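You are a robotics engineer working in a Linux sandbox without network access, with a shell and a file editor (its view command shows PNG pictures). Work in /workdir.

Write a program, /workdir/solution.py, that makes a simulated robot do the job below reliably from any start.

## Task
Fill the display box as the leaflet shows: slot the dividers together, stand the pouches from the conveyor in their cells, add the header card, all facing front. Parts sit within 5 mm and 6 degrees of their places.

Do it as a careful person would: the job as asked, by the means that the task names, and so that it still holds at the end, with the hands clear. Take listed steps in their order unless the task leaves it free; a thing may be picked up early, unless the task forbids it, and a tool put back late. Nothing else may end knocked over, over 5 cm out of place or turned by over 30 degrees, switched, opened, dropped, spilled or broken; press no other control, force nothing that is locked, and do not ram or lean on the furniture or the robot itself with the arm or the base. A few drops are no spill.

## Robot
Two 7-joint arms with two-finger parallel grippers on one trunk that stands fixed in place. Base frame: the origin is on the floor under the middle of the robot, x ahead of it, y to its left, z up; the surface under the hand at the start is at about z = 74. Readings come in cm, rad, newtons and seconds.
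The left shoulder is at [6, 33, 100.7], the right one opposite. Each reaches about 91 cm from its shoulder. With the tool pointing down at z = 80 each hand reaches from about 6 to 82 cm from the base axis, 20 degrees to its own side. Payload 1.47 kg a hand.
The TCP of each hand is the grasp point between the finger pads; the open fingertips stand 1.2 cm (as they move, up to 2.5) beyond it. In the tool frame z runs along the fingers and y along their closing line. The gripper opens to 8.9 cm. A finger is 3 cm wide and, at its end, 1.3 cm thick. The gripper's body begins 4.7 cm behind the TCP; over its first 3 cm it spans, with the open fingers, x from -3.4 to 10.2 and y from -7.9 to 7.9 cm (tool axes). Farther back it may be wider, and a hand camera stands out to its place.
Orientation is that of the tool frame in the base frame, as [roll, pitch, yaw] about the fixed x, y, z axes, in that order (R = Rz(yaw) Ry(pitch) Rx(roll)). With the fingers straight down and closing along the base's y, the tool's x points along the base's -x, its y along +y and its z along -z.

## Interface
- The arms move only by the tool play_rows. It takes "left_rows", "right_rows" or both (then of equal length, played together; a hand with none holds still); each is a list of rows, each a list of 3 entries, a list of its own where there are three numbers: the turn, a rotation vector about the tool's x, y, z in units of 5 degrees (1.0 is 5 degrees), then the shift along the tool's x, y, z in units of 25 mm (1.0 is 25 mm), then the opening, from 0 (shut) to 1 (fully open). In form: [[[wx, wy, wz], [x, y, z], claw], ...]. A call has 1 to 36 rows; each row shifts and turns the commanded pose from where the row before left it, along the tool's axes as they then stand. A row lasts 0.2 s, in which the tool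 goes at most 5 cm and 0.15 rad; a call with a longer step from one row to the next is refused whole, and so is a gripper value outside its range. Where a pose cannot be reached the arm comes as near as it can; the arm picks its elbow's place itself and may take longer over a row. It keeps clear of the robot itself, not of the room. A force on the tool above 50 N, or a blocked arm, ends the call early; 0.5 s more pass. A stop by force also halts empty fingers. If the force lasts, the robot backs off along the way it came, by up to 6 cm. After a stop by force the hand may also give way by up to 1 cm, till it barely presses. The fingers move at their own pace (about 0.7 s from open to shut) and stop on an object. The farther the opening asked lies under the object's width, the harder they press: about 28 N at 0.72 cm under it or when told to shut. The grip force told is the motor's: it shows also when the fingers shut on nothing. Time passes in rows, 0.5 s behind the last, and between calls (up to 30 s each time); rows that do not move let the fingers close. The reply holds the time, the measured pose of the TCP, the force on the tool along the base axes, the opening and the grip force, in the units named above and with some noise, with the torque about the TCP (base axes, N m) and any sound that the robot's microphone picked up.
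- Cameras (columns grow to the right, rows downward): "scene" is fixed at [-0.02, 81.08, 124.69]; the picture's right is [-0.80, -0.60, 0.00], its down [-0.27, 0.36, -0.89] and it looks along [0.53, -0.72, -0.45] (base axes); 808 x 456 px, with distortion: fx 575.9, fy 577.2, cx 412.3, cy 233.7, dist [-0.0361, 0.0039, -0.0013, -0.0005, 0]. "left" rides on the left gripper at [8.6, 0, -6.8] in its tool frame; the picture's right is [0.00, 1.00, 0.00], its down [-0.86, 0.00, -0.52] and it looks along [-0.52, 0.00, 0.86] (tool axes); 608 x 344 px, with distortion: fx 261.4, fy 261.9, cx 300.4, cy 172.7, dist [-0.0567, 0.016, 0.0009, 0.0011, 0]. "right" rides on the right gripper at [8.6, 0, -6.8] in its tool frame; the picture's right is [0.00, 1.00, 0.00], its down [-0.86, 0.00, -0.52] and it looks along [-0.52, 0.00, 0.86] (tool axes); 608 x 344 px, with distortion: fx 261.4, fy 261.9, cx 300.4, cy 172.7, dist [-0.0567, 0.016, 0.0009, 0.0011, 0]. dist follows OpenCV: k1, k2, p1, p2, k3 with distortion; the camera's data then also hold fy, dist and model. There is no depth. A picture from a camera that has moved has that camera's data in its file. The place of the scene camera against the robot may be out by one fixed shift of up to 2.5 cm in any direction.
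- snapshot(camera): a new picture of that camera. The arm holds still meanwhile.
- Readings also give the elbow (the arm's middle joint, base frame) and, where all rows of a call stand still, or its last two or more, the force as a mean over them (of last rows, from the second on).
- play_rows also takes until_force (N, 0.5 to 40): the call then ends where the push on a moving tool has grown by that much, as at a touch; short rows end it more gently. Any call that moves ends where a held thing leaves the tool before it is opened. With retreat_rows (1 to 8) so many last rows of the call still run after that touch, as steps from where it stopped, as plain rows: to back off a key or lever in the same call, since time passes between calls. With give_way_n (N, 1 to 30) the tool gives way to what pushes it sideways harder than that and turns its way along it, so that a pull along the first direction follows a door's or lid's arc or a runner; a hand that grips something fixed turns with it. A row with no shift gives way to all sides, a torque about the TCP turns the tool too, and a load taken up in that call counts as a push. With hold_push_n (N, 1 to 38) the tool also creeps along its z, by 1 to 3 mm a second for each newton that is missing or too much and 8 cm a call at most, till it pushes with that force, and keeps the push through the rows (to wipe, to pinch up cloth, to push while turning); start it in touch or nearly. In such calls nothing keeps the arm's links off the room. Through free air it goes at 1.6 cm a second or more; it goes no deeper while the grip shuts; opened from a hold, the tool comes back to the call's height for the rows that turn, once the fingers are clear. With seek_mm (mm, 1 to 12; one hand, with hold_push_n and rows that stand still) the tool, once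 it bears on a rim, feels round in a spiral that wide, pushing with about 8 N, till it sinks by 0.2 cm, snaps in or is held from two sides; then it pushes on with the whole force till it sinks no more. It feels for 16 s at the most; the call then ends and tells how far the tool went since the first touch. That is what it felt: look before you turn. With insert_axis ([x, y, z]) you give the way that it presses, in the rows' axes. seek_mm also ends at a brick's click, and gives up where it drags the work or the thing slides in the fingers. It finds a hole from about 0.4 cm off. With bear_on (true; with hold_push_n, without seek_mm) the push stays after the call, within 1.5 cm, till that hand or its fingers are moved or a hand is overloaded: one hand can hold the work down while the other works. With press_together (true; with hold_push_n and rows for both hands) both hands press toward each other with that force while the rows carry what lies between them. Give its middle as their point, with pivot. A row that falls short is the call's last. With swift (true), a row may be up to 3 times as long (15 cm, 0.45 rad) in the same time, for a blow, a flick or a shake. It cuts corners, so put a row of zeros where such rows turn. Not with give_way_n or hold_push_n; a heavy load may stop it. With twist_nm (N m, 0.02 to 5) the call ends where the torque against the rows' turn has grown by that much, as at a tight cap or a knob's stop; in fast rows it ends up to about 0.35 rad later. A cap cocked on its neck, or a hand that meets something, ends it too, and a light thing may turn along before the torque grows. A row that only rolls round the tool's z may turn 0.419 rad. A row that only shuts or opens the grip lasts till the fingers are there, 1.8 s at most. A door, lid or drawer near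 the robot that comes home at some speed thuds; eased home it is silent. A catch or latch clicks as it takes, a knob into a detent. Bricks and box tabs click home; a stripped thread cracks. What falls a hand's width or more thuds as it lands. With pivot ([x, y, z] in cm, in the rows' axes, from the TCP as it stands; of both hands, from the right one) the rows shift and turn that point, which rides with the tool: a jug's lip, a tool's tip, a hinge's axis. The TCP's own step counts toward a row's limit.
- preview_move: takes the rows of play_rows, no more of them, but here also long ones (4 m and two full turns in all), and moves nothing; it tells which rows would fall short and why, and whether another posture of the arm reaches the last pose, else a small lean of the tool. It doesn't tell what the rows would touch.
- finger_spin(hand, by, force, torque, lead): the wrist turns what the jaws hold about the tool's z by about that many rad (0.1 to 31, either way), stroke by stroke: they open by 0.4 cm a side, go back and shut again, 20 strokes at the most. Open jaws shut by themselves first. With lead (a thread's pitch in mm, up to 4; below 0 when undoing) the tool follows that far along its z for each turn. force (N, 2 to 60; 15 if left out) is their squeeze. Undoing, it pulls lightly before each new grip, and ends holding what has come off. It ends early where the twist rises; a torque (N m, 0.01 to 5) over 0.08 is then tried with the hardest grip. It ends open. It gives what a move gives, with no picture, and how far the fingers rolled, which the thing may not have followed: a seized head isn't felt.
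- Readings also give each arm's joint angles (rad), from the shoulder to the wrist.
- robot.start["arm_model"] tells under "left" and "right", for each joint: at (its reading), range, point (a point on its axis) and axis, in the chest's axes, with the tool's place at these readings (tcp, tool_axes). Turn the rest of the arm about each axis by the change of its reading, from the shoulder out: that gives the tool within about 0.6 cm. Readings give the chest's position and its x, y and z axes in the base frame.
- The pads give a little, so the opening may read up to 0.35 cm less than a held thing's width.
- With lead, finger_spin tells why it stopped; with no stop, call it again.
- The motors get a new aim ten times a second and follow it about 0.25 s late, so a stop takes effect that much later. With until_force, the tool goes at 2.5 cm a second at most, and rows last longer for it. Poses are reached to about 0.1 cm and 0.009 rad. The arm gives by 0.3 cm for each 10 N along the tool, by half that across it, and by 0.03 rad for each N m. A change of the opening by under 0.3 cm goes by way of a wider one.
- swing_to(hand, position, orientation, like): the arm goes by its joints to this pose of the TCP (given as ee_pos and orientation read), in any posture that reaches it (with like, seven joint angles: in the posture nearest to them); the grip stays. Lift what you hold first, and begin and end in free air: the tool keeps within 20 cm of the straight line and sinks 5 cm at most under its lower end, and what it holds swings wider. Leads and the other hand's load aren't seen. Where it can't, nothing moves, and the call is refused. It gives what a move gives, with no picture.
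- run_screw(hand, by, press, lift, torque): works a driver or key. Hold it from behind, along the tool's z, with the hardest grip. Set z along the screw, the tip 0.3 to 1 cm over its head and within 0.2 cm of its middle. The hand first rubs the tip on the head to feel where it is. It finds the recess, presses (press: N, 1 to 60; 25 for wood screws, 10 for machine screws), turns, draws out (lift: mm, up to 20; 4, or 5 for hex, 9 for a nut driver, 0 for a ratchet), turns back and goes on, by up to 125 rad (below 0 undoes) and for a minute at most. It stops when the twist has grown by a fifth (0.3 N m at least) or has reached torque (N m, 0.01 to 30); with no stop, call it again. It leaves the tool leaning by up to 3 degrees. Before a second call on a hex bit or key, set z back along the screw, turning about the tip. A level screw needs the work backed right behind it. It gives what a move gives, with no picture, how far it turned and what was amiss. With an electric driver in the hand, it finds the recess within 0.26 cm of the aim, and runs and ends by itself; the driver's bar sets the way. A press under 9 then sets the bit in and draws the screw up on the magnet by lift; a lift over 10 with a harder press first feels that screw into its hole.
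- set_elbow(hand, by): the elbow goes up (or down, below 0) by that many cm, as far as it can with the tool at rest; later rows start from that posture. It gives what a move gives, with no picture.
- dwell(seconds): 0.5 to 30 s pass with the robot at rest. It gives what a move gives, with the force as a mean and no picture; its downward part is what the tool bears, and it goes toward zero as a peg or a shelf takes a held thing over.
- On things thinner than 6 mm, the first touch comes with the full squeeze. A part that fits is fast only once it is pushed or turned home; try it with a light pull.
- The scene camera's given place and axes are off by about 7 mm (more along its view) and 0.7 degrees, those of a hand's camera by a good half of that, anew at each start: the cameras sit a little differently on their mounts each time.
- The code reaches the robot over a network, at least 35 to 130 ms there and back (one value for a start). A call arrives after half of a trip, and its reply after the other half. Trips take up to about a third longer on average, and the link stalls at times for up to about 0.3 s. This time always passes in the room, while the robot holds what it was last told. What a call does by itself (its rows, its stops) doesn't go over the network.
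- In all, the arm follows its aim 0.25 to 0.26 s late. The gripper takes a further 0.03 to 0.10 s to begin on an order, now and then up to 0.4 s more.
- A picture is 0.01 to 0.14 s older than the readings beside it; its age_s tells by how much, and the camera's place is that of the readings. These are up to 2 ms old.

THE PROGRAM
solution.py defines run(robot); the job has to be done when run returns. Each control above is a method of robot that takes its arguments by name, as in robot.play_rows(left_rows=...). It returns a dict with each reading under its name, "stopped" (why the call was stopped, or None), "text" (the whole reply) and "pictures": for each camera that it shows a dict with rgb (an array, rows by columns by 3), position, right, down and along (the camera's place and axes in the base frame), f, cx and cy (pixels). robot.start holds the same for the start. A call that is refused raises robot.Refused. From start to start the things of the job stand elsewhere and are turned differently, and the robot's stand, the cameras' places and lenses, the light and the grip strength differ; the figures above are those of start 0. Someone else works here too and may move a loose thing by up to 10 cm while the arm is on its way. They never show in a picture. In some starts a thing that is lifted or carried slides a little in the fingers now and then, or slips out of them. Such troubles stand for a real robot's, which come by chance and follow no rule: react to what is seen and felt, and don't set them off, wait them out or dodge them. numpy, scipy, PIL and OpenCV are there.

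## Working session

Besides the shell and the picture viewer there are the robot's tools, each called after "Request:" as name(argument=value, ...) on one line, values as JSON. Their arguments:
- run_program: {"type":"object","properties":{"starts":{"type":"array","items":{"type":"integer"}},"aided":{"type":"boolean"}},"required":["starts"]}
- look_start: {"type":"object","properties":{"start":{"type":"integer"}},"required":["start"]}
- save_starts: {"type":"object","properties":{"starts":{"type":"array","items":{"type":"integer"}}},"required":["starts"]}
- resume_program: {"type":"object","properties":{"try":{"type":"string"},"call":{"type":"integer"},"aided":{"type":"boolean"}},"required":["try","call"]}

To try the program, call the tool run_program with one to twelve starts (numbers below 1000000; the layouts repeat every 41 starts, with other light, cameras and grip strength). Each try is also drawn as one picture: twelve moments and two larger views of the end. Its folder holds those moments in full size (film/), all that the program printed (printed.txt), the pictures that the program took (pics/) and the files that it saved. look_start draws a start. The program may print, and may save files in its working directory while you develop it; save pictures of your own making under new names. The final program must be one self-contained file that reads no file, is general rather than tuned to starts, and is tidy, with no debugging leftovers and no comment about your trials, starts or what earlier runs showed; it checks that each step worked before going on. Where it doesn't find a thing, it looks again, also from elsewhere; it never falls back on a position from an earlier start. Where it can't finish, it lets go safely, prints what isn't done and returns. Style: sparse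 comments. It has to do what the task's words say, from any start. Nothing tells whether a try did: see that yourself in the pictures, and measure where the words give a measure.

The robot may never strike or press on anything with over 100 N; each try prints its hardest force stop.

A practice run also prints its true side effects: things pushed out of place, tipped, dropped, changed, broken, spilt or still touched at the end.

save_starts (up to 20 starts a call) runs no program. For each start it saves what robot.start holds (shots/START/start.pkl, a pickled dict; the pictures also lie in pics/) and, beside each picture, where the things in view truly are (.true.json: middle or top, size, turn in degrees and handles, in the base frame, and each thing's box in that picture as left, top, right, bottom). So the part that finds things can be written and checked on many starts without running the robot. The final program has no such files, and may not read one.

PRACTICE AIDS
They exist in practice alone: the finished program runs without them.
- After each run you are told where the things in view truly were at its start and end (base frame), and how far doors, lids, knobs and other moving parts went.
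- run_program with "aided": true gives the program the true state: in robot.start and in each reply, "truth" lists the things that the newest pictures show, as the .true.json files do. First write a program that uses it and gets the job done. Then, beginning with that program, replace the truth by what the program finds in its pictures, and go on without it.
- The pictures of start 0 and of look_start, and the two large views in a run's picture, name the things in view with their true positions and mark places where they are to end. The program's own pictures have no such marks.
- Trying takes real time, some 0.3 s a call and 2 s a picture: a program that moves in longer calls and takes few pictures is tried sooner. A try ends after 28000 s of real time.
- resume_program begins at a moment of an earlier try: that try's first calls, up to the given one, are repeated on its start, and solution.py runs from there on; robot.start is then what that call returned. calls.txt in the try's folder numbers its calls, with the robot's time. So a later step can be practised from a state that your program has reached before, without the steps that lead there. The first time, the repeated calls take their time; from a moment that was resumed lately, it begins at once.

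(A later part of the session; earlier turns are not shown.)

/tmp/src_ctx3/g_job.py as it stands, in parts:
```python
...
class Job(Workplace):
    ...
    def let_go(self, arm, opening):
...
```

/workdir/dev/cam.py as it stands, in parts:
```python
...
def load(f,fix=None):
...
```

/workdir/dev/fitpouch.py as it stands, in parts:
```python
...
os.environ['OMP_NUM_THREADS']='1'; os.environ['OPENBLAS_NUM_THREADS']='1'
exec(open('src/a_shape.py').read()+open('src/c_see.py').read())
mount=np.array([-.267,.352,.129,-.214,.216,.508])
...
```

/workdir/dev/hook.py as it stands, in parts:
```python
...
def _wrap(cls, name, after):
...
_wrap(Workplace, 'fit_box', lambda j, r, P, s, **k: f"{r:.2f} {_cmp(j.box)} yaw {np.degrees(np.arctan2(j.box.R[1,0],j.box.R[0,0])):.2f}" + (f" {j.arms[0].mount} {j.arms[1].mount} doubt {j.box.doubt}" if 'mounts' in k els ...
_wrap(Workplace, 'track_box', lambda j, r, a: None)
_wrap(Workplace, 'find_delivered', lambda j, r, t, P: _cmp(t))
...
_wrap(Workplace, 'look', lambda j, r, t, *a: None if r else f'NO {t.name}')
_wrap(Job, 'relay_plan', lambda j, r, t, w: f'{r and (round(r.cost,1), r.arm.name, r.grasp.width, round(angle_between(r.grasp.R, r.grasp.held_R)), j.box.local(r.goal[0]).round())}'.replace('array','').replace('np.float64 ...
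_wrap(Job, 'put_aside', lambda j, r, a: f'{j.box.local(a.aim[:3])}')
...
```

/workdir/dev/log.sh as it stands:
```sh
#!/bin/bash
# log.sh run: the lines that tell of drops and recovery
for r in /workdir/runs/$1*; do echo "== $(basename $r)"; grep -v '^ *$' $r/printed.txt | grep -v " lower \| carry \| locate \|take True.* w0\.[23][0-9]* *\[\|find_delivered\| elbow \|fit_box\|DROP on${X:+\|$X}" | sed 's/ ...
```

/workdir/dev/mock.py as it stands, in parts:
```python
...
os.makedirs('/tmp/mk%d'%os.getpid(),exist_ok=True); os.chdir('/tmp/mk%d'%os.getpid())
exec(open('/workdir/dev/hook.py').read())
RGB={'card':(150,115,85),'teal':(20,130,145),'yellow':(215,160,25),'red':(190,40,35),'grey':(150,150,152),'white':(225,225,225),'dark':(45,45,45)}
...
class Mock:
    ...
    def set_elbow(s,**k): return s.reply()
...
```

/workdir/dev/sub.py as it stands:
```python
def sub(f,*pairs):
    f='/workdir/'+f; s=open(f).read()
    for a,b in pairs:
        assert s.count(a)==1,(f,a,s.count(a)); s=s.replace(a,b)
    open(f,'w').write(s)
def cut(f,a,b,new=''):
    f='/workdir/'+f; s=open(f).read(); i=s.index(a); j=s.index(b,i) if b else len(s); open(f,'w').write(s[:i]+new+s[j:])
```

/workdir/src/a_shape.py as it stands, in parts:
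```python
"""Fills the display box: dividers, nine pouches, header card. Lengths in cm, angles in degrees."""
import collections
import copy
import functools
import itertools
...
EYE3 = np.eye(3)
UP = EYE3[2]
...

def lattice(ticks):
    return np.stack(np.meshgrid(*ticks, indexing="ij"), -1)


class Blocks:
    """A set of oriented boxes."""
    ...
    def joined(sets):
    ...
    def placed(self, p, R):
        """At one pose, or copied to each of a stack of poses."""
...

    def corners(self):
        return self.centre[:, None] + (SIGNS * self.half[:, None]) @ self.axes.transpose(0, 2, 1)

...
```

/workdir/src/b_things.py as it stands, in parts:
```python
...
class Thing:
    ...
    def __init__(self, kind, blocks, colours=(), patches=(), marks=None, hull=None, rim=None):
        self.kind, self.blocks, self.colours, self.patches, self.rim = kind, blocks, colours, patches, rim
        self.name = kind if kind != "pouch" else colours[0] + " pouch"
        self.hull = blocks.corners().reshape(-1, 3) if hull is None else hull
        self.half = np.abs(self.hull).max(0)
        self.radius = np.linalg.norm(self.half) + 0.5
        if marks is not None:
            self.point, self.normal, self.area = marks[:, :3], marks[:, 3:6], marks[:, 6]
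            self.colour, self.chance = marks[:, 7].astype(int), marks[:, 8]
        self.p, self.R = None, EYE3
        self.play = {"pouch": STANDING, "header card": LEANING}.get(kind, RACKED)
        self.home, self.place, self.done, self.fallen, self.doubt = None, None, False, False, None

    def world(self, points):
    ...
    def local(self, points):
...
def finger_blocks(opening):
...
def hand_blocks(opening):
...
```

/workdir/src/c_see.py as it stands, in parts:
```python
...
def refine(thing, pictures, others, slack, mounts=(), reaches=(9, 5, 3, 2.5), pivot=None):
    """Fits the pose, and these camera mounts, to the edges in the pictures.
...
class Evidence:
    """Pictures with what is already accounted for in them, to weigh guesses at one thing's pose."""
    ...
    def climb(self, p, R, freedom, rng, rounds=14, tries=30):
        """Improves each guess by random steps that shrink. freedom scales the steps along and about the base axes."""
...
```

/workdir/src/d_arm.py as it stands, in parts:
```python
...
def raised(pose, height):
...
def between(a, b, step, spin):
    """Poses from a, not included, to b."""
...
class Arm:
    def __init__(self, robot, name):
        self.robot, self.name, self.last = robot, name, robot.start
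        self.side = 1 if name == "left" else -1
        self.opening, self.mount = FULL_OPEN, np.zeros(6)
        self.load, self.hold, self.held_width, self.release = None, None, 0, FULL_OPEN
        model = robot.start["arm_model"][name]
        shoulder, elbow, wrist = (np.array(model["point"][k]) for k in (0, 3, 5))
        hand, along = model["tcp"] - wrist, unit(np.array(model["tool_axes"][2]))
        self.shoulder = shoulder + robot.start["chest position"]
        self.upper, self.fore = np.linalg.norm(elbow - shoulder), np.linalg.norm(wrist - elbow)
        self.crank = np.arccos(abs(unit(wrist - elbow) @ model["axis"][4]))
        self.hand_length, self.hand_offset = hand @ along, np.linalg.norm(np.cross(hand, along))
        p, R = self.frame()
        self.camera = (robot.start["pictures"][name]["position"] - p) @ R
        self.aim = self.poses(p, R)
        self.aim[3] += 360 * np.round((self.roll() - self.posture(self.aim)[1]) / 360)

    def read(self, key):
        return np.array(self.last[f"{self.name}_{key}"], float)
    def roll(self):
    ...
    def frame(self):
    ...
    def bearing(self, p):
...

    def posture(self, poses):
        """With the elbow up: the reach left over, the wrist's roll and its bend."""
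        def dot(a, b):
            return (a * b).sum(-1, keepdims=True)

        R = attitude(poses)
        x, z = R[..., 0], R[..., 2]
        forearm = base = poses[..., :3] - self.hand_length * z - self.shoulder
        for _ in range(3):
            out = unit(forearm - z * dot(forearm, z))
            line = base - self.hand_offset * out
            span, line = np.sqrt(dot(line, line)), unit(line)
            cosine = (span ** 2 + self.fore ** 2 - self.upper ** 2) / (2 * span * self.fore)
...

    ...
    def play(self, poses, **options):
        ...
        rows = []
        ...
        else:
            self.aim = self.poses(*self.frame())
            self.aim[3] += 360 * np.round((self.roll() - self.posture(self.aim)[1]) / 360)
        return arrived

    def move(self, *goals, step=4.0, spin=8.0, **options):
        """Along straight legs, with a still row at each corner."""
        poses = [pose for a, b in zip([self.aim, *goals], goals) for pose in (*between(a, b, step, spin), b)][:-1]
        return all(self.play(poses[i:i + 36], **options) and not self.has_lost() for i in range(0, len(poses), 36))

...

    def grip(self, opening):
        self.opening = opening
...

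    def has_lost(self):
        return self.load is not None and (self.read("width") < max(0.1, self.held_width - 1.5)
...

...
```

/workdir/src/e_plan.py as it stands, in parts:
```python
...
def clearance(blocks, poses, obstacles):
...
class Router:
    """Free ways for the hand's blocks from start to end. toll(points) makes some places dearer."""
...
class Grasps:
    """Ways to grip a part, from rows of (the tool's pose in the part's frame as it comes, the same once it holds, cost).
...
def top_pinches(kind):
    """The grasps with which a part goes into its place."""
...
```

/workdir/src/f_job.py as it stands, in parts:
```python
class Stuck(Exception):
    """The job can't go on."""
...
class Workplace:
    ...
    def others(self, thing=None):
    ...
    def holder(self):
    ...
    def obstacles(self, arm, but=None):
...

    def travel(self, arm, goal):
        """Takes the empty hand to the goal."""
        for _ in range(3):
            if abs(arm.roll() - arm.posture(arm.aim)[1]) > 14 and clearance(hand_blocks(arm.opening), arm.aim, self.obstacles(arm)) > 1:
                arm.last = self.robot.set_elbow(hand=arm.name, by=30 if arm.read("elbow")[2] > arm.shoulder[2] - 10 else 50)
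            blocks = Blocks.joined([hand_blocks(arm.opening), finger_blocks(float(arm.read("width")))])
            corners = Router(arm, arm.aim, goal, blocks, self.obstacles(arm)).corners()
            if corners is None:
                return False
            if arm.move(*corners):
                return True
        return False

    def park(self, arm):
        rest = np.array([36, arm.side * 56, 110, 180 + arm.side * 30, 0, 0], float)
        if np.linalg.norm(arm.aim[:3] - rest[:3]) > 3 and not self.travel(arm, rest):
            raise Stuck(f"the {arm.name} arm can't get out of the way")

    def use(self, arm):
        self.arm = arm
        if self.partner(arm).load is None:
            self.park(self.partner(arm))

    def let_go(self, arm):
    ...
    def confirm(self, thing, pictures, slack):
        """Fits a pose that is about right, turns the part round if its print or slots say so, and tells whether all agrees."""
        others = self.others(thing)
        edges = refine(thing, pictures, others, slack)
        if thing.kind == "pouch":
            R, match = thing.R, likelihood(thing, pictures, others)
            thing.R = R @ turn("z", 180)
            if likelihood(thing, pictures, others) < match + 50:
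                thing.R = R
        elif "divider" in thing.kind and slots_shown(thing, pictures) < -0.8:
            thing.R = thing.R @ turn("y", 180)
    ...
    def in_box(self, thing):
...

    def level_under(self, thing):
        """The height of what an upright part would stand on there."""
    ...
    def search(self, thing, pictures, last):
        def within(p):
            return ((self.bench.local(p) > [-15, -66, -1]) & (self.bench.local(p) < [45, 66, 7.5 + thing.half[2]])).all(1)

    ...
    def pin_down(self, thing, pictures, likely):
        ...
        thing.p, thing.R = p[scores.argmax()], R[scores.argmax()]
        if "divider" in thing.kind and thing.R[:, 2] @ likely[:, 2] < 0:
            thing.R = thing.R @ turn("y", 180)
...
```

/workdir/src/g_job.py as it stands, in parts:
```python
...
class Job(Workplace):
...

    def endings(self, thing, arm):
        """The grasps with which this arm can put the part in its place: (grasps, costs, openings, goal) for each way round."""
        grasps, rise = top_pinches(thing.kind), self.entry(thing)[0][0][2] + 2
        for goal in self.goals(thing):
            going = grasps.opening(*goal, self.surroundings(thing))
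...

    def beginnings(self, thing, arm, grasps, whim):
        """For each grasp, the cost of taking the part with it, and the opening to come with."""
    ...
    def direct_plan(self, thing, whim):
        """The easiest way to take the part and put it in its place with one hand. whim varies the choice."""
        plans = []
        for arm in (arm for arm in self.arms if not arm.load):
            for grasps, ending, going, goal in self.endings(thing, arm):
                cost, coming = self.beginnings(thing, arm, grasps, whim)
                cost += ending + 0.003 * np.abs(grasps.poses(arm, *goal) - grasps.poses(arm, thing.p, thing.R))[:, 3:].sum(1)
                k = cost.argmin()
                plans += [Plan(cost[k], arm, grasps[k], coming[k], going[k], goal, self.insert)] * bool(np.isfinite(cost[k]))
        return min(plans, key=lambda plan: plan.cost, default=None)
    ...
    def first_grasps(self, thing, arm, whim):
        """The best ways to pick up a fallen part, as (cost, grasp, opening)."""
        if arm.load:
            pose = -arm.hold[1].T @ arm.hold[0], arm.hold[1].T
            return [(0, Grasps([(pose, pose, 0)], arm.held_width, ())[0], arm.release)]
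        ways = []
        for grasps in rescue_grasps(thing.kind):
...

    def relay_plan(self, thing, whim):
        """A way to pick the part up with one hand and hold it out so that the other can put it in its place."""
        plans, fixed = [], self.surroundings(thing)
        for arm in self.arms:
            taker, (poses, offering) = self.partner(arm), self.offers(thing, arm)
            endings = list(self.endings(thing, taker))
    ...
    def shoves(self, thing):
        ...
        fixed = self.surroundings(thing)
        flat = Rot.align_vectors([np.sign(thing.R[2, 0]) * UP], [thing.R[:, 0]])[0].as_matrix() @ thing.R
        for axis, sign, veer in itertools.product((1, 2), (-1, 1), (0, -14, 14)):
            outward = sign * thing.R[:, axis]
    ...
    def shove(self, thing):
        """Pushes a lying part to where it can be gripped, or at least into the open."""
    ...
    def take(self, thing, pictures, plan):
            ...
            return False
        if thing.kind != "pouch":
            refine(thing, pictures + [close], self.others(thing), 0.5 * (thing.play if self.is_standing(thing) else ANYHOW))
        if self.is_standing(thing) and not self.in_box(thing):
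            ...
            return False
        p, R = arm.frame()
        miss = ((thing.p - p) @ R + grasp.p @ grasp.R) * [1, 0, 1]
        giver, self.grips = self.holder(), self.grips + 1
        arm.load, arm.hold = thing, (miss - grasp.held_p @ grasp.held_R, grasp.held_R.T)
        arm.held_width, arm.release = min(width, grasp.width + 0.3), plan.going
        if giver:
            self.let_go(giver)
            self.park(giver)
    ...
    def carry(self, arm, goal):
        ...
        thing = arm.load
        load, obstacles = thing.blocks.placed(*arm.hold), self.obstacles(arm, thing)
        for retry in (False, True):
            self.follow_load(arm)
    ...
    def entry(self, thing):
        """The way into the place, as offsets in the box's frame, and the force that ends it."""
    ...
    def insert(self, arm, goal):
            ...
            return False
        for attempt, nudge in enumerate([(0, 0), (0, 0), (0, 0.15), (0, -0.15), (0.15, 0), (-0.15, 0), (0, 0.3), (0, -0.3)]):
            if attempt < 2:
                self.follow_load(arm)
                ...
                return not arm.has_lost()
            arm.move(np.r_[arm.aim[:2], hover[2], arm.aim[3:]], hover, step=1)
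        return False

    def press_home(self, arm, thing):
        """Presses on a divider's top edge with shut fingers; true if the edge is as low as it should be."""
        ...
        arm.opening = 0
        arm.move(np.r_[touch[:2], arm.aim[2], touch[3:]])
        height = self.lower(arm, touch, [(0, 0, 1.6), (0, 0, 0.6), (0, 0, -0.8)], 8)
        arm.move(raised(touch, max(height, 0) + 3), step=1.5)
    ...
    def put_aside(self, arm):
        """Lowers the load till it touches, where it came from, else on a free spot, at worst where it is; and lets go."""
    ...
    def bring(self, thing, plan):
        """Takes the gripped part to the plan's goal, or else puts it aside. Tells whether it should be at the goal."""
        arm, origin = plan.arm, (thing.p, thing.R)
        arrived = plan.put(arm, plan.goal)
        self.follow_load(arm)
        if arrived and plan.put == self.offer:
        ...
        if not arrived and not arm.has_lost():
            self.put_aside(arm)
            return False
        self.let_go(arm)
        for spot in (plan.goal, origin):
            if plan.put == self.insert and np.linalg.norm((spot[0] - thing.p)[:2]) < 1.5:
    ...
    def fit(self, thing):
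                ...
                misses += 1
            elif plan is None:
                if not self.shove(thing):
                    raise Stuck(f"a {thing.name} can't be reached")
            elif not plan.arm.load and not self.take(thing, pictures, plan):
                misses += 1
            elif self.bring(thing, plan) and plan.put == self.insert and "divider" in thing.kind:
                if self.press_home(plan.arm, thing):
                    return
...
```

```bash
cd /workdir && cat > /tmp/ed1.py <<'P'
exec(open('/workdir/dev/sub.py').read())
sub('src/d_arm.py',
 ('''        """Along straight legs, with a still row at each corner."""
        poses = [pose for a, b in zip([self.aim, *goals], goals) for pose in (*between(a, b, step, spin), b)][:-1]
''','''        """Along straight legs, with still rows at each corner."""
        poses = [pose for a, b in zip([self.aim, *goals], goals) for pose in (*between(a, b, step, spin), b, b)][:-2]
'''),
 ('''        self.aim = self.poses(p, R)
        self.aim[3] += 360 * np.round((self.roll() - self.posture(self.aim)[1]) / 360)

    def read''','''        self.rest = np.array([36, self.side * 56, 110, 180 + self.side * 30, 0, 0], float)
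        self.aim_here()

    def read'''),
 ('''        else:
            self.aim = self.poses(*self.frame())
            self.aim[3] += 360 * np.round((self.roll() - self.posture(self.aim)[1]) / 360)
        return arrived
''','''        else:
            self.aim_here()
        return arrived
'''),
 ('''    def posture(self, poses):''','''    def aim_here(self):
        self.aim = self.poses(*self.frame())
        self.aim[3] += 360 * np.round((self.roll() - self.posture(self.aim)[1]) / 360)

    def posture(self, poses):'''),
 ('''    def grip(self, opening):''','''    def is_wound(self):
        """Whether the shoulder has drifted into a twisted posture that cramps the arm."""
        return abs(self.read("joint angles")[2]) > 1.2

    def unwind(self):
        like = np.radians([-self.side * self.bearing(self.aim), -17, 0, 115, 0, 86, self.side * self.posture(self.aim)[1]])
        with contextlib.suppress(self.robot.Refused):
            self.last = self.robot.swing_to(hand=self.name, position=self.read("ee_pos").tolist(),
                                            orientation=self.read("orientation").tolist(), like=like.tolist())
        self.aim_here()

    def grip(self, opening):'''))
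sub('src/a_shape.py',('import collections\n','import collections\nimport contextlib\n'))
cut('src/f_job.py','    def travel(self, arm, goal):','    def use(self, arm):','''    def travel(self, arm, goal):
        """Takes the empty hand to the goal."""
        def go(to):
            blocks = Blocks.joined([hand_blocks(arm.opening), finger_blocks(float(arm.read("width")))])
            corners = Router(arm, arm.aim, to, blocks, self.obstacles(arm)).corners()
            return corners and arm.move(*corners)

        for _ in range(3):
            if arm.is_wound():
                if go(arm.rest):
                    arm.unwind()
            elif abs(arm.roll() - arm.posture(arm.aim)[1]) > 14 and clearance(hand_blocks(arm.opening), arm.aim, self.obstacles(arm)) > 1:
                arm.last = self.robot.set_elbow(hand=arm.name, by=30 if arm.read("elbow")[2] > arm.shoulder[2] - 10 else 50)
            arrived = go(goal)
            if arrived or arrived is None:
                return bool(arrived)
        return False

    def park(self, arm):
        if np.linalg.norm(arm.aim[:3] - arm.rest[:3]) > 3 and not self.travel(arm, arm.rest):
            raise Stuck(f"the {arm.name} arm can't get out of the way")

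''')
sub('src/f_job.py',
 ('''        others = self.others(thing)
        edges = refine(thing, pictures, others, slack)
''','''        others = self.others(thing)
        if self.blends_in(thing):
            p, R, scores = Evidence(thing, pictures, others).climb(
                np.tile(thing.p, (3, 1)), np.tile(thing.R, (3, 1, 1)), [0.3, 0.3, 0.3, 3, 3, 3], self.rng)
            thing.p, thing.R = p[scores.argmax()], R[scores.argmax()]
            return scores.max() > 30 + 10 * len(pictures)
        edges = refine(thing, pictures, others, slack)
'''),
 ('''    def level_under(self, thing):''','''    def blends_in(self, thing):
        """Whether the part is plain card with the box's card behind it."""
        return "divider" in thing.kind and self.in_box(thing) and self.box.local(thing.p)[2] < RIM + 4

    def level_under(self, thing):'''),
 ('''> [-15, -66, -1]) & (self.bench.local(p) < [45, 66, 7.5''','''> [TABLE_EDGE, -65, -1]) & (self.bench.local(p) < [45, 65, 7.5'''),
 ('''thing.R[:, 2] @ likely[:, 2] < 0:''','''thing.R[:, 2] @ likely[:, 2] < -0.5:'''))
sub('src/g_job.py',
 ('''        if thing.kind != "pouch":
            refine(''','''        if thing.kind != "pouch" and not self.blends_in(thing):
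            refine('''),
 ('''        """The grasps with which this arm can put the part in its place: (grasps, costs, openings, goal) for each way round."""
        grasps, rise = top_pinches(thing.kind), self.entry(thing)[0][0][2] + 2
''','''        """The grasps with which this arm can put the part in its place: (grasps, costs, openings, goal) for each way round."""
        grasps, rise = grasps or top_pinches(thing.kind), self.entry(thing)[0][0][2] + 2
'''),
 ('def endings(self, thing, arm):','def endings(self, thing, arm, grasps=None):'),
 ('''        plans = []
        for arm in (arm for arm in self.arms if not arm.load):
            for grasps, ending, going, goal in self.endings(thing, arm):
                cost, coming = self.beginnings(thing, arm, grasps, whim)
''','''        plans = []
        for arm in self.arms:
            if arm.load and arm.held_width > 0.8:
                continue
            for grasps, ending, going, goal in self.endings(thing, arm, arm.load and self.present_grasp(arm)):
                cost, coming = (np.zeros(1), going) if arm.load else self.beginnings(thing, arm, grasps, whim)
'''),
 ('''    def beginnings(self, thing, arm, grasps, whim):''','''    def present_grasp(self, arm):
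        pose = -arm.hold[1].T @ arm.hold[0], arm.hold[1].T
        return Grasps([(pose, pose, 0)], arm.held_width, top_pinches(arm.load.kind).openings)

    def beginnings(self, thing, arm, grasps, whim):'''),
 ('''            pose = -arm.hold[1].T @ arm.hold[0], arm.hold[1].T
            return [(0, Grasps([(pose, pose, 0)], arm.held_width, ())[0], arm.release)]
''','''            return [(0, self.present_grasp(arm)[0], arm.release)]
'''),
 ('''    def relay_plan(self, thing, whim):''','''    def relay_plan(self, thing, whim, givers=None):'''),
 ('''        for arm in self.arms:
            taker, (poses''','''        for arm in givers or self.arms:
            taker, (poses'''))
P
python3 /tmp/ed1.py && grep -n "def carry" -A22 src/g_job.py | head -5
```

```text
231:    def carry(self, arm, goal):
232-        """Lifts the load clear and takes it to the goal, low over what is beneath; a load that starts aslant, by feel."""
233-        def toll(p):
234-            x, _, z = np.moveaxis(self.bench.local(p - tool_above), -1, 0)
235-            return 1 + 0.25 * np.maximum(z - BELT_TOP * (x > 15), 0) + self.drop_hazard(p - tool_above)
```

```bash
cd /workdir && cat > /tmp/ed2.py <<'P'
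exec(open('/workdir/dev/sub.py').read())
sub('src/g_job.py',
 ('''        return Grasps([(pose, pose, 0)], arm.held_width''','''        return Grasps([(pose, pose, 0.5 * abs(pose[0][1]))], arm.held_width'''),
 ('''        load, obstacles = thing.blocks.placed(*arm.hold), self.obstacles(arm, thing)
''','''        load, obstacles = thing.blocks.swollen([0, 0.5, 0.7]).placed(*arm.hold), self.obstacles(arm, thing)
'''),
 ('''        for attempt, nudge in enumerate([(0, 0), (0, 0), (0, 0.15), (0, -0.15), (0.15, 0), (-0.15, 0), (0, 0.3), (0, -0.3)]):
''','''        nudges = [(0, 0), (0, 0), (0, 0.15), (0, -0.15), (0.15, 0), (-0.15, 0), (0, 0.3), (0, -0.3)][:8 if thing.caught else 2]
        for attempt, nudge in enumerate(nudges):
'''),
 ('''            arm.move(np.r_[arm.aim[:2], hover[2], arm.aim[3:]], hover, step=1)
        return False
''','''            arm.move(np.r_[arm.aim[:2], hover[2], arm.aim[3:]], hover, step=1)
        thing.caught = True
        return False
'''),
 ('''        arm.move(np.r_[touch[:2], arm.aim[2], touch[3:]])
''','''        over = raised(arm.aim, max(0, touch[2] + 1.6 - arm.aim[2]))
        arm.move(over, np.r_[touch[:2], over[2], touch[3:]])
'''),
 ('''        """Takes the gripped part to the plan's goal, or else puts it aside. Tells whether it should be at the goal."""
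        arm, origin = plan.arm, (thing.p, thing.R)
''','''        """Takes the gripped part to the plan's goal and tells whether it should be there.

        One that won't go in is held out to be looked at, or else put aside.
        """
        arm, origin, arm.release = plan.arm, (thing.p, thing.R), plan.going
'''),
 ('''            self.put_aside(arm)
            return False
        self.let_go(arm)
''','''            showing = plan.put == self.insert and self.relay_plan(thing, 1, [arm])
            if showing:
                self.bring(thing, showing)
            else:
                self.put_aside(arm)
            return False
        self.let_go(arm)
'''),
 ('''        arm.held_width, arm.release = min(width, grasp.width + 0.3), plan.going
''','''        arm.held_width = min(width, grasp.width + 0.3)
'''),
 ('''                p, R = arm.frame()
                arm.hold = (thing.p - p) @ R, R.T @ thing.R
                break
''','''                p, R = arm.frame()
                offset, axes = (thing.p - p) @ R, R.T @ thing.R
                if arm.is_pinching():
                    offset, axes = offset * [1, 0, 1], tipped(axes, EYE3[1])
                arm.hold = offset, axes
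                break
'''),
 ('''            if arm.load and arm.held_width > 0.8:
''','''            if arm.load and not arm.is_pinching():
'''),
 ('''        flat = Rot.align_vectors([np.sign(thing.R[2, 0]) * UP], [thing.R[:, 0]])[0].as_matrix() @ thing.R
''','''        flat = tipped(thing.R, UP)
'''),
 ('''            elif plan is None:
                if not self.shove(thing):
                    raise Stuck(f"a {thing.name} can't be reached")
''','''            elif plan is None:
                misses += 1
                if (misses > 2 or not any(self.first_grasps(thing, arm, 0) for arm in self.arms)) and not self.shove(thing):
                    raise Stuck(f"a {thing.name} can't be reached")
'''),
 ('''            elif self.bring(thing, plan) and plan.put == self.insert and "divider" in thing.kind:
''','''            elif not self.bring(thing, plan):
                misses += bool(self.holder())
            elif plan.put == self.insert and "divider" in thing.kind:
'''))
sub('src/a_shape.py',
 ('''def lattice(ticks):''','''def tipped(R, line):
    """The attitude nearest to R that has its x along this line."""
    return Rot.align_vectors([np.sign(R[:, 0] @ line) * line], [R[:, 0]])[0].as_matrix() @ R


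def lattice(ticks):'''),
 ('''    def corners(self):''','''    def swollen(self, by):
        return Blocks(self.centre, self.half + by, self.axes)

    def corners(self):'''))
sub('src/d_arm.py',('''    def has_lost(self):''','''    def is_pinching(self):
        return self.held_width < 0.8

    def has_lost(self):'''))
sub('src/b_things.py',('''        self.home, self.place, self.done, self.fallen, self.doubt = None, None, False, False, None
''','''        self.home, self.place, self.doubt = None, None, None
        self.done = self.fallen = self.caught = False
'''))
sub('src/g_job.py',('''        arm, origin, arm.release = plan.arm, (thing.p, thing.R), plan.going
''','''        arm, origin = plan.arm, (thing.p, thing.R)
        arm.release = plan.going
'''))
sub('dev/hook.py',("lambda j, r, t, w: f'{r and","lambda j, r, t, *w: f'{r and"),
 ("_wrap(Workplace, 'track_box'","_wrap(Arm, 'unwind', lambda a, r: f\"{a.name} {a.read('joint angles')}\")\n_wrap(Evidence, 'climb', lambda e, r, p, *a, **k: f'crease score {r[2].max():.0f} views {len(e.views)}' if len(p) == 3 and e.creased else None)\n_wrap(Workplace, 'track_box'"))
P
python3 /tmp/ed2.py && cat dev/cfg.py && ./build.sh dev/hook.py dev/inject.py dev/cfg.py && python3 -m pyflakes solution.py 2>/dev/null | head
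```

```text
_CFG.update(chance=1, only=[0,1,2,3], salt=1, times=(2.0, 6.5), kinds='s'); _S['limit'] = 420
```

Request:
run_program(starts=[27,28,29,31], aided=true)

```text
start 27: the program ran to its end; ended at 364 s after 181 calls; force stops 0; side effects: none; picture: runs/023_start27/film.png
truly, at the start (base frame, cm): long divider strip middle [36.5, 30.5, 77.5], turned -90.0 degrees; short divider strip middle [39.0, -27.0, 77.6], turned -90.0 degrees; long divider strip middle [42.0, 30.5, 77.5], turned -90.0 degrees; short divider strip middle [45.0, -27.0, 77.6], turned -90.0 degrees; header card middle [47.9, 30.5, 83.8], turned -90.0 degrees; mini pouch middle [60.1, 39.6, 85.5], turned -96.0 degrees; mini pouch middle [61.4, 30.1, 85.5], turned -11.0 degrees; mini pouch middle [61.3, 17.9, 85.5], turned 38.0 degrees; mini pouch middle [59.4, 7.9, 85.5], turned -92.0 degrees; mini pouch middle [59.1, -2.7, 85.5], turned -86.0 degrees; mini pouch middle [60.6, -11.7, 85.5], turned -98.0 degrees; mini pouch middle [60.0, -21.5, 85.5], turned -90.0 degrees; mini pouch middle [60.1, -33.5, 85.5], turned -84.0 degrees; mini pouch middle [61.5, -47.1, 85.5], turned -139.0 degrees; display box middle [42.4, 0.0, 77.7], turned -90.0 degrees; display leaflet middle [82.4, -5.0, 96.3], turned -90.0 degrees
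truly, at the end (base frame, cm): long divider strip middle [44.5, 0.2, 77.1], turned -90.0 degrees; short divider strip middle [42.1, 4.1, 77.2], turned 1.0 degrees; long divider strip middle [39.8, 0.2, 77.1], turned -90.0 degrees; short divider strip middle [42.2, -3.8, 77.2], turned 0.0 degrees; header card middle [47.9, 30.5, 83.8], turned -90.0 degrees; mini pouch middle [60.1, 39.6, 85.5], turned -96.0 degrees; mini pouch middle [61.4, 30.1, 85.5], turned -11.0 degrees; mini pouch middle [61.3, 17.9, 85.5], turned 38.0 degrees; mini pouch middle [59.4, 7.9, 85.5], turned -92.0 degrees; mini pouch middle [59.1, -2.7, 85.5], turned -86.0 degrees; mini pouch middle [60.6, -11.7, 85.5], turned -98.0 degrees; mini pouch middle [60.0, -21.5, 85.5], turned -90.0 degrees; mini pouch middle [60.1, -33.5, 85.5], turned -84.0 degrees; mini pouch middle [61.5, -47.1, 85.5], turned -139.0 degrees

start 28: the program ran to its end; ended at 593 s after 221 calls; force stops 0; side effects: none; picture: runs/023_start28/film.png
truly, at the start (base frame, cm): long divider strip middle [46.5, 40.5, 77.5], turned -90.0 degrees; short divider strip middle [49.0, -17.0, 77.6], turned -90.0 degrees; long divider strip middle [52.0, 40.5, 77.5], turned -90.0 degrees; short divider strip middle [55.0, -17.0, 77.6], turned -90.0 degrees; header card middle [57.9, 40.5, 83.8], turned -90.0 degrees; mini pouch middle [69.5, 50.9, 85.5], turned 118.0 degrees; mini pouch middle [68.2, 38.5, 85.5], turned -121.0 degrees; mini pouch middle [69.6, 29.0, 85.5], turned -86.0 degrees; mini pouch middle [70.2, 19.6, 85.5], turned -88.0 degrees; mini pouch middle [70.6, 9.2, 85.5], turned -88.0 degrees; mini pouch middle [68.7, -0.1, 85.5], turned 12.0 degrees; mini pouch middle [69.5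, -10.9, 85.5], turned -96.0 degrees; mini pouch middle [70.8, -25.3, 85.5], turned -57.0 degrees; mini pouch middle [68.6, -33.4, 85.5], turned -20.0 degrees; display box middle [52.4, 10.0, 77.7], turned -90.0 degrees
truly, at the end (base frame, cm): long divider strip middle [54.4, 10.0, 77.1], turned -90.0 degrees; short divider strip middle [52.1, 14.0, 77.1], turned 0.0 degrees; long divider strip middle [49.7, 10.0, 77.1], turned -90.0 degrees; short divider strip middle [51.0, -3.1, 78.0], turned 180.0 degrees; header card middle [57.9, 40.5, 83.8], turned -90.0 degrees; mini pouch middle [69.5, 50.9, 85.5], turned 118.0 degrees; mini pouch middle [68.2, 38.5, 85.5], turned -121.0 degrees; mini pouch middle [69.6, 29.0, 85.5], turned -86.0 degrees; mini pouch middle [70.2, 19.6, 85.5], turned -88.0 degrees; mini pouch middle [70.6, 9.2, 85.5], turned -88.0 degrees; mini pouch middle [68.7, -0.1, 85.5], turned 12.0 degrees; mini pouch middle [69.5, -10.9, 85.5], turned -96.0 degrees; mini pouch middle [70.8, -25.3, 85.5], turned -57.0 degrees; mini pouch middle [68.6, -33.4, 85.5], turned -20.0 degrees; nut pouch middle [28.7, -92.5, 92.8], turned -87.0 degrees

start 29: the program ran to its end; ended at 943 s after 421 calls; force stops 0; side effects: none; picture: runs/023_start29/film.png
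truly, at the start (base frame, cm): long divider strip middle [41.5, 25.5, 77.5], turned -90.0 degrees; short divider strip middle [44.0, -32.0, 77.6], turned -90.0 degrees; long divider strip middle [47.0, 25.5, 77.5], turned -90.0 degrees; short divider strip middle [50.0, -32.0, 77.6], turned -90.0 degrees; header card middle [52.9, 25.5, 83.8], turned -90.0 degrees; mini pouch middle [65.4, 33.8, 85.5], turned -99.0 degrees; mini pouch middle [65.0, 23.5, 85.5], turned -91.0 degrees; mini pouch middle [64.3, 14.5, 85.5], turned -84.0 degrees; mini pouch middle [65.7, 3.0, 85.5], turned -91.0 degrees; mini pouch middle [65.9, -7.1, 85.5], turned 2.0 degrees; mini pouch middle [66.3, -14.6, 85.5], turned 105.0 degrees; mini pouch middle [64.7, -25.9, 85.5], turned -94.0 degrees; mini pouch middle [66.1, -38.4, 85.5], turned -62.0 degrees; mini pouch middle [65.8, -49.7, 85.5], turned -128.0 degrees; display box middle [47.4, -5.0, 77.7], turned -90.0 degrees
truly, at the end (base frame, cm): long divider strip middle [49.3, -5.0, 77.1], turned -90.0 degrees; short divider strip middle [46.9, -6.1, 76.2], turned -90.0 degrees; long divider strip middle [44.4, -5.0, 77.1], turned -90.0 degrees; short divider strip middle [56.5, -45.4, 74.1], turned 96.0 degrees; header card middle [52.9, 25.5, 83.8], turned -90.0 degrees; mini pouch middle [65.4, 33.8, 85.5], turned -99.0 degrees; mini pouch middle [65.0, 23.5, 85.5], turned -91.0 degrees; mini pouch middle [64.3, 14.5, 85.5], turned -84.0 degrees; mini pouch middle [65.7, 3.0, 85.5], turned -91.0 degrees; mini pouch middle [65.9, -7.1, 85.5], turned 2.0 degrees; mini pouch middle [66.3, -14.6, 85.5], turned 105.0 degrees; mini pouch middle [64.7, -25.9, 85.5], turned -94.0 degrees; mini pouch middle [66.1, -38.4, 85.5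], turned -62.0 degrees; mini pouch middle [65.8, -49.7, 85.5], turned -128.0 degrees

start 31: the program ran to its end; ended at 638 s after 241 calls; force stops 0; side effects: none; picture: runs/023_start31/film.png
truly, at the start (base frame, cm): long divider strip middle [41.5, 30.5, 77.5], turned -90.0 degrees; short divider strip middle [44.0, -27.0, 77.6], turned -90.0 degrees; long divider strip middle [47.0, 30.5, 77.5], turned -90.0 degrees; short divider strip middle [50.0, -27.0, 77.6], turned -90.0 degrees; header card middle [52.9, 30.5, 83.8], turned -90.0 degrees; mini pouch middle [66.7, 37.9, 85.5], turned -6.0 degrees; mini pouch middle [64.7, 29.9, 85.5], turned -101.0 degrees; mini pouch middle [65.1, 19.9, 85.5], turned -89.0 degrees; mini pouch middle [61.3, 7.8, 85.5], turned 121.0 degrees; mini pouch middle [65.0, -1.5, 85.5], turned -87.0 degrees; mini pouch middle [64.7, -10.9, 85.5], turned -102.0 degrees; mini pouch middle [64.3, -20.2, 85.5], turned -97.0 degrees; mini pouch middle [65.0, -29.4, 85.5], turned -81.0 degrees; mini pouch middle [65.7, -44.1, 85.5], turned -131.0 degrees; display box middle [47.4, 0.0, 77.7], turned -90.0 degrees
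truly, at the end (base frame, cm): long divider strip middle [49.5, -0.1, 77.1], turned -90.0 degrees; short divider strip middle [47.1, 3.9, 77.2], turned 180.0 degrees; long divider strip middle [44.8, -0.1, 77.1], turned -90.0 degrees; short divider strip middle [46.1, -13.3, 77.9], turned 180.0 degrees; header card middle [52.9, 30.5, 83.8], turned -90.0 degrees; mini pouch middle [66.7, 37.9, 85.5], turned -6.0 degrees; mini pouch middle [64.7, 29.9, 85.5], turned -101.0 degrees; mini pouch middle [65.1, 19.9, 85.5], turned -89.0 degrees; mini pouch middle [61.3, 7.8, 85.5], turned 121.0 degrees; mini pouch middle [65.0, -1.5, 85.5], turned -87.0 degrees; mini pouch middle [64.7, -10.9, 85.5], turned -102.0 degrees; mini pouch middle [64.3, -20.2, 85.5], turned -97.0 degrees; mini pouch middle [65.0, -29.4, 85.5], turned -81.0 degrees; mini pouch middle [65.7, -44.1, 85.5], turned -131.0 degrees
```

```bash
cd /workdir && N=50 W=190 dev/log.sh 023_start28; N=70 W=190 dev/log.sh 023_start29;  N=40 W=190 dev/log.sh 023_start31
```

```text
== 023_start28
p16 confirm NO red [16.7 -43.5 11.5] y-20 t0 ERR [-0.04 -0.02 -0. ] dy0 T0 [587.31 0.96]
p16 confirm NO red [16.7 -43.4 11.5] y-20 t0 ERR [-0.03 -0.01 -0. ] dy0 T0 [587.47 0.96]
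p26 FITTED long [2.3 -0. 3.1] y-90 t0 ERR [-0.09 0.17 -0. ] dy-0 T0
p30 FITTED long [-2.4 -0. 3.1] y-90 t0 ERR [-0.07 0.08 -0. ] dy-0 T0
p33 has_lost SLIP short divider after 5.4 s, moved [2.3 6.23 7.42]
p35 search 84 [-0.2 -19.9 3.1] t1 | 82 [-0.2 -20.2 3.1] t2 TRUE ['[-0.3 -20.3 3.5] y-89 T7']
p37 pin_down True short [-0.4 -20.2 3.3] y-89 t7 ERR [-0.07 0.04 -0.16] dy-0 T7
p39 FITTED short [0. 4. 3.1] y-0 t0 ERR [-0.03 0.02 0. ] dy-0 T0
p42 has_lost SLIP short divider after 7.9 s, moved [-4.02 16.52 7.46]
p44 search 54 [6.3 -1.3 7.9] t27 | 52 [6.3 -5.5 8.1] t155 TRUE ['[-1. -13.1 4. ] y180 T4']
p46 climb crease score 42 views 4
p46 confirm NO short [6.5 -1.1 7.6] y-90 t27 ERR [6.42 -5.11 4.46] dy-90 T0 [12444.53 0.95]
p46 pin_down False short [6.5 -1.1 7.6] y-90 t27 ERR [6.42 -5.11 4.46] dy-90 T0
p48 climb crease score 20 views 5
p48 confirm NO short [7.5 -6.5 2.9] y-91 t3 ERR [8.54 6.63 -1.08] dy89 T4 [251.67 1. ]
p48 pin_down False short [7.5 -6.5 2.9] y-91 t3 ERR [8.54 6.63 -1.08] dy89 T4
p52 search 59 [7.4 -2.6 3. ] t4 | 57 [7.6 3.4 3. ] t5 TRUE ['[-1. -13.1 4. ] y180 T4']
p54 climb crease score 50 views 5
p54 confirm NO short [7.6 -3.1 2.7] y-88 t3 ERR [7.5 -7.12 -0.39] dy-88 T0 [2867.55 1. ]
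p54 pin_down False short [7.6 -3.1 2.7] y-88 t3 ERR [7.5 -7.12 -0.39] dy-88 T0
p56 climb crease score 35 views 5
p56 confirm NO short [7.5 3.8 2.8] y-90 t2 ERR [7.43 -0.2 -0.32] dy-90 T0 [2846.42 1. ]
p56 pin_down False short [7.5 3.8 2.8] y-90 t2 ERR [7.43 -0.2 -0.32] dy-90 T0
p64 search 43 [32.9 3. 9.3] t77 | 41 [30.3 -6.8 7.1] t2 TRUE ['[-1. -13.1 4. ] y180 T4']
p66 confirm NO short [33.4 3.1 9.6] y-99 t65 ERR [33.36 -0.99 6.51] dy-99 T0 [0. 0.]
p66 pin_down False short [33.4 3.1 9.6] y-99 t65 ERR [33.36 -0.99 6.51] dy-99 T0
p68 confirm NO short [30.1 -6.2 7.1] y88 t6 ERR [30.04 -10.28 4. ] dy88 T0 [0. 0.]
p68 pin_down False short [30.1 -6.2 7.1] y88 t6 ERR [30.04 -10.28 4. ] dy88 T0
p68 STUCK a short divider is not in sight short [-1.1 -10.5 11. ] y180 t0 ERR [-0.05 2.64 7.01] dy-0 T4
Not in place: header card, teal pouch, teal pouch, teal pouch, yellow pouch, yellow pouch, yellow pouch, red pouch, red pouch, red pouch
p68 END cpu 265
== 023_start29
p59 relay_plan None
p59 shove True short [7.1 -30.9 0.5] y-91 t99 ERR [-0.63 -0.29 -0.13] dy180 T99
p61 pin_down True short [7.6 -30.7 0.5] y89 t98 ERR [-0.12 -0.04 -0.06] dy-0 T99
p61 relay_plan None
p61 shove True short [7.1 -32.6 0.5] y89 t98 ERR [-0.64 0.43 -0.06] dy-1 T99
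p63 pin_down True short [7.7 -32.9 0.6] y90 t98 ERR [-0.1 0.12 -0.01] dy-0 T99
p63 relay_plan None
p63 shove True short [7.7 -31.4 0.6] y90 t98 ERR [-0.19 0.02 -0.01] dy-0 T98
p65 pin_down True short [7.8 -31.5 0.5] y89 t98 ERR [-0.08 -0.05 -0.11] dy-1 T98
p65 relay_plan None
p65 shove True short [7.8 -33.5 0.5] y89 t98 ERR [-0.19 0.15 0.39] dy-1 T90
p67 pin_down True short [7.9 -33.6 0. ] y89 t89 ERR [-0.1 0.03 -0.08] dy-1 T90
p67 relay_plan None
p67 shove True short [7.8 -35.6 0. ] y89 t89 ERR [-0.12 0.03 -0.08] dy0 T90
p69 pin_down True short [7.9 -35.6 0.1] y-91 t90 ERR [-0.1 0.02 0.03] dy-180 T90
p69 relay_plan None
p69 shove True short [9.4 -35.6 0.2] y-91 t90 ERR [-0.1 -0.1 0.05] dy177 T90
p71 pin_down True short [9.4 -35.6 0.1] y-88 t90 ERR [-0.04 -0.05 0.02] dy-180 T90
p71 relay_plan None
p71 shove True short [5.8 -53.2 0.2] y-88 t90 ERR [-3.71 -14.87 0.05] dy178 T90
p73 confirm NO short [6.3 -53.4 -2.1] y-113 t103 ERR [-3.14 -15.06 -2.2 ] dy153 T90 [0. 0.]
p73 pin_down False short [6.3 -53.4 -2.1] y-113 t103 ERR [-3.14 -15.06 -2.2 ] dy153 T90
p75 search 299 [9.7 -38.4 -0.1] t92 | 299 [9.6 -38.5 0. ] t87 TRUE ['[0. -1.2 2.2] y-90 T52', '[9.5 -38.3 0.1] y94 T90']
p77 pin_down True short [9.4 -38.4 0.2] y94 t90 ERR [-0.05 -0.04 0.08] dy-0 T90
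p77 relay_plan None
p77 shove True short [6.2 -56.1 0.2] y94 t90 ERR [-3.5 -15.65 0.05] dy-2 T90
p79 confirm NO short [7.5 -56. -1.4] y97 t84 ERR [-2.19 -15.6 -1.53] dy1 T90 [0. 0.]
p79 pin_down False short [7.5 -56. -1.4] y97 t84 ERR [-2.19 -15.6 -1.53] dy1 T90
Traceback (most recent call last):
 File "solution.py", line 1911, in run
 _run(_S['robot'])
 ~~~~^^^^^^^^^^^^^
 File "solution.py", line 1805, in run
 step()
 ~~~~^^
 File "solution.py", line 1788, in work
 self.fit(thing)
 ~~~~~~~~^^^^^^^
 File "solution.py", line 1939, in _fit2
 try: _fit(j, t); _log('FITTED', _cmp(t))
 ~~~~^^^^^^
 File "solution.py", line 1739, in fit
 pictures = self.check_hold(self.holder()) if self.holder() else self.locate(thing)
 ~~~~~~~~~~~^^^^^^^
 File "solution.py", line 1860, in g
 t0 = _time.process_time(); r = f(self, *a, **k); s = after(self, r, *a, **k)
 ~^^^^^^^^^^^^^^^
 File "solution.py", line 1287, in locate
 return self.hunt(thing, pictures)
 ~~~~~~~~~^^^^^^^^^^^^^^^^^
 File "solution.py", line 1316, in hunt
 pictures = pictures + self.scan([spot], pictures[-2:])
 ~~~~~~~~~^^^^^^^^^^^^^^^^^^^^^^^
 File "solution.py", line 1224, in scan
 pictures += self.look(probe, unlike, (30, 36), arms)
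 ~~~~~~~~~^^^^^^^^^^^^^^^^^^^^^^^^^^^^^^^
 File "solution.py", line 1860, in g
 t0 = _time.process_time(); r = f(self, *a, **k); s = after(self, r, *a, **k)
 ~^^^^^^^^^^^^^^^
 File "solution.py", line 1138, in look
 return [self.snap(arm, thing)]
 ~~~~~~~~~^^^^^^^^^^^^
 File "solution.py", line 1085, in snap
 picture = self.picture_of(arm, self.robot.snapshot(camera=arm.name)["pictures"][arm.name])
 ~~~~~~~~~~~~~~~~~~~^^^^^^^^^^^^^^^^^
 File "solution.py", line 1823, in f
 if s.n > _S.get('limit', 1500): raise RuntimeError('call limit')
 ^^^^^^^^^^^^^^^^^^^^^^^^^^^^^^^^
RuntimeError: call limit
p79 END cpu 298
== 023_start31
p16 confirm NO yellow [19.8 37.9 11.5] y-4 t0 ERR [0.09 0.1 0. ] dy2 T0 [731.48 0.98]
p16 confirm NO yellow [19.8 37.9 11.5] y-8 t0 ERR [0.09 0.05 0. ] dy-2 T0 [744.09 0.96]
p26 FITTED long [2.4 -0. 3.1] y-90 t0 ERR [-0.15 0.05 -0. ] dy0 T0
p30 FITTED long [-2.5 -0. 3.1] y-90 t0 ERR [0.04 0.04 -0. ] dy0 T0
p33 has_lost SLIP short divider after 6.1 s, moved [2.27 18.2 7.42]
p35 search 127 [-2.3 -9.6 6.1] t91 | 78 [-2.3 -9.6 6. ] t89 TRUE ['[-2.3 -9.6 6.1] y-149 T90']
p37 climb crease score 226 views 4
p37 pin_down True short [-2.3 -9.7 6.1] y30 t90 ERR [-0.04 -0.01 -0.01] dy179 T90
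p37 relay_plan ((6.6), 'right', (5.5), 0, ([2., -21., 12.]))
p38 take True right [211. -1. -0.] short [-2.3 -9.7 6.1] y30 t90 ERR [-0.04 -0.01 -0.11] dy-180 T90 w5.48 
p40 check_hold short [2.2 -20.8 12.2] y-8 t25 ERR [-0.07 0.02 -0.16] dy-180 T25
p42 FITTED short [0.1 4. 3.1] y0 t0 ERR [-0.02 0.1 -0.1 ] dy-180 T1
p45 has_lost SLIP short divider after 7.2 s, moved [-4.02 13. 7.53]
p47 search 30 [8.7 -5.3 3.4] t34 | 28 [6. -6.8 8.5] t151 TRUE ['[-0.9 -13.3 3.9] y180 T8']
p49 climb crease score 31 views 4
p49 confirm NO short [7.5 -4.4 2.7] y91 t3 ERR [7.39 -8.26 -0.52] dy-89 T1 [376.88 1. ]
p49 pin_down False short [7.5 -4.4 2.7] y91 t3 ERR [7.39 -8.26 -0.52] dy-89 T1
p51 climb crease score -17 views 5
p51 confirm NO short [5.9 -3.9 6.3] y90 t39 ERR [5.83 -7.78 3.05] dy-90 T1 [22555.94 0.98]
p51 pin_down False short [5.9 -3.9 6.3] y90 t39 ERR [5.83 -7.78 3.05] dy-90 T1
p55 search 66 [7.5 -5.2 2.8] t2 | 54 [7.5 -3.4 3.2] t6 TRUE ['[-0.9 -13.3 3.9] y180 T8']
p57 climb crease score 33 views 5
p57 confirm NO short [7.6 -5.5 2.8] y-90 t4 ERR [8.48 7.85 -1.1 ] dy90 T8 [1944.47 0.99]
p57 pin_down False short [7.6 -5.5 2.8] y-90 t4 ERR [8.48 7.85 -1.1 ] dy90 T8
p59 climb crease score 32 views 5
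p59 confirm NO short [7.2 -3.4 2.9] y-87 t2 ERR [7.15 -7.25 -0.34] dy93 T1 [8428.41 1. ]
p59 pin_down False short [7.2 -3.4 2.9] y-87 t2 ERR [7.15 -7.25 -0.34] dy93 T1
p67 search 80 [7.5 -2.2 2.8] t4 | 79 [7.4 0.8 2.9] t3 TRUE ['[-0.9 -13.3 3.9] y180 T8']
p69 climb crease score 44 views 5
p69 confirm NO short [7.5 -2. 2.7] y-90 t1 ERR [7.39 -5.89 -0.53] dy90 T1 [1473.6 1. ]
p69 pin_down False short [7.5 -2. 2.7] y-90 t1 ERR [7.39 -5.89 -0.53] dy90 T1
p69 unwind left [-0.66 -0.34 0. 2.01 0. 1.47 -0.13]
p71 climb crease score 28 views 5
p71 confirm NO short [7.5 0.8 2.6] y90 t0 ERR [7.38 -3.05 -0.58] dy-90 T1 [1859.96 1. ]
p71 pin_down False short [7.5 0.8 2.6] y90 t0 ERR [7.38 -3.05 -0.58] dy-90 T1
p71 STUCK a short divider is not in sight short [-1.1 -14. 11. ] y-180 t0 ERR [-0.2 -0.71 7.14] dy0 T8
Not in place: header card, teal pouch, teal pouch, teal pouch, yellow pouch, yellow pouch, yellow pouch, red pouch, red pouch, red pouch
p71 END cpu 281
```

```bash
cd /workdir && for r in runs/*; do if ! grep -q "DROP on\|STAGED" $r/printed.txt 2>/dev/null; then grep -H "SLIP" $r/printed.txt 2>/dev/null | sed 's/runs.//; s/.printed.txt.*SLIP//; s/\[0.0s\]//'; fi; done; ls runs | cut -d_ -f1 | uniq -c | tr '\n' ' '; cat dev/data.py | head -50
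```

```text
009_start10 pouch up after 1.0 s [71.5, 31.8, 93.8, 177.1, 0.0, -0.1] [([71.5, 31.6, 85.5], -3.0, 0)]
009_start4 pouch up after 1.0 s [65.1, 38.4, 93.7, 88.9, 0.2, -0.3] [([65.1, 38.5, 85.5], -91.0, 0)]
009_start4 pouch up after 1.0 s [65.5, 47.2, 93.7, 79.8, 0.3, -0.1] [([65.5, 47.1, 85.5], -100.0, 0)]
009_start4 pouch carry after 5.2 s [50.9, -15.6, 98.2, 101.6, 0.1, -0.2] [([55.0, -23.9, 79.5], -72.0, 0)]
009_start6 pouch out after 2.2 s [63.9, -7.5, 98.2, 150.5, 15.1, 0.1] [([55.5, -2.4, 75.2], 85.0, 99)]
009_start7 short up after 2.1 s [40.1, -17.1, 88.4, 270.1, 0.1, 0.2] [([39.9, -16.9, 77.6], -90.0, 4)]
013_start0 short divider after 5.1 s, moved [-4.34 13.02  6.41] 
013_start4 red pouch after 1.8 s, moved [ 0.01 -0.01  5.16] 
013_start7 long divider after 1.6 s, moved [-0.14 -0.05  3.46] 
013_start7 teal pouch after 3.8 s, moved [-18.07   4.23   1.36] 
015_start6 long divider after 12.7 s, moved [  7.93 -30.5    2.57] 
015_start6 short divider after 4.6 s, moved [-3.63 11.    5.13] 
016_start0 teal pouch after 1.5 s, moved [-0.03 -0.04  1.54] 
018_start16 short divider after 5.2 s, moved [-3.91 13.14  6.4 ] 
018_start18 short divider after 4.1 s, moved [-1.72  6.48  3.34] 
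018_start18 short divider after 6.2 s, moved [-3.05 22.58  6.53] 
      1 004       1 005       1 006       1 007       4 008       8 009       1 010       1 011       2 012       4 013       1 014       3 015       2 016       2 017       8 018       2 019       3 020       8 021       1 022       4 023 exec(open('/workdir/dev/lib.py').read())
import functools
@functools.lru_cache(None)
def run_dir(run): return glob.glob(f'/workdir/runs/{run}*')[0]
def npics(run): return len(glob.glob(run_dir(run)+'/p[0-9]*.pkl'))
def true_world(p):
    """believed things, moved to the truth where the truth lists them"""
    W,F=world_of(p.d); T=p.d['truth'] or []
    for t in W: t.true=False
    for t in W[6:]:
        if t.p is None: continue
        c=[u for u in T if u['name']=='mini pouch' and np.linalg.norm(t.p-u['centre'])<1.2 and u['tilt']==0 and abs(t.p[2]-u['centre'][2])<.3]
        if c: t.p=np.array(c[0]['centre'])-[0,0,.05*(c[0]['centre'][2]==79.9)]; t.R=turn('z',c[0]['yaw']+90); t.true=True
    return W,F
def aimed(p,W):
    """pouches near the picture's middle, with the cosine of the view to their face"""
    eye=p.frame()[0]; out=[]
    for t in W[6:]:
        if t.true and p.holds(p.project(t.world(t.hull)),2).all() and np.linalg.norm(eye-t.p)<40: out.append(t)
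    return out
```

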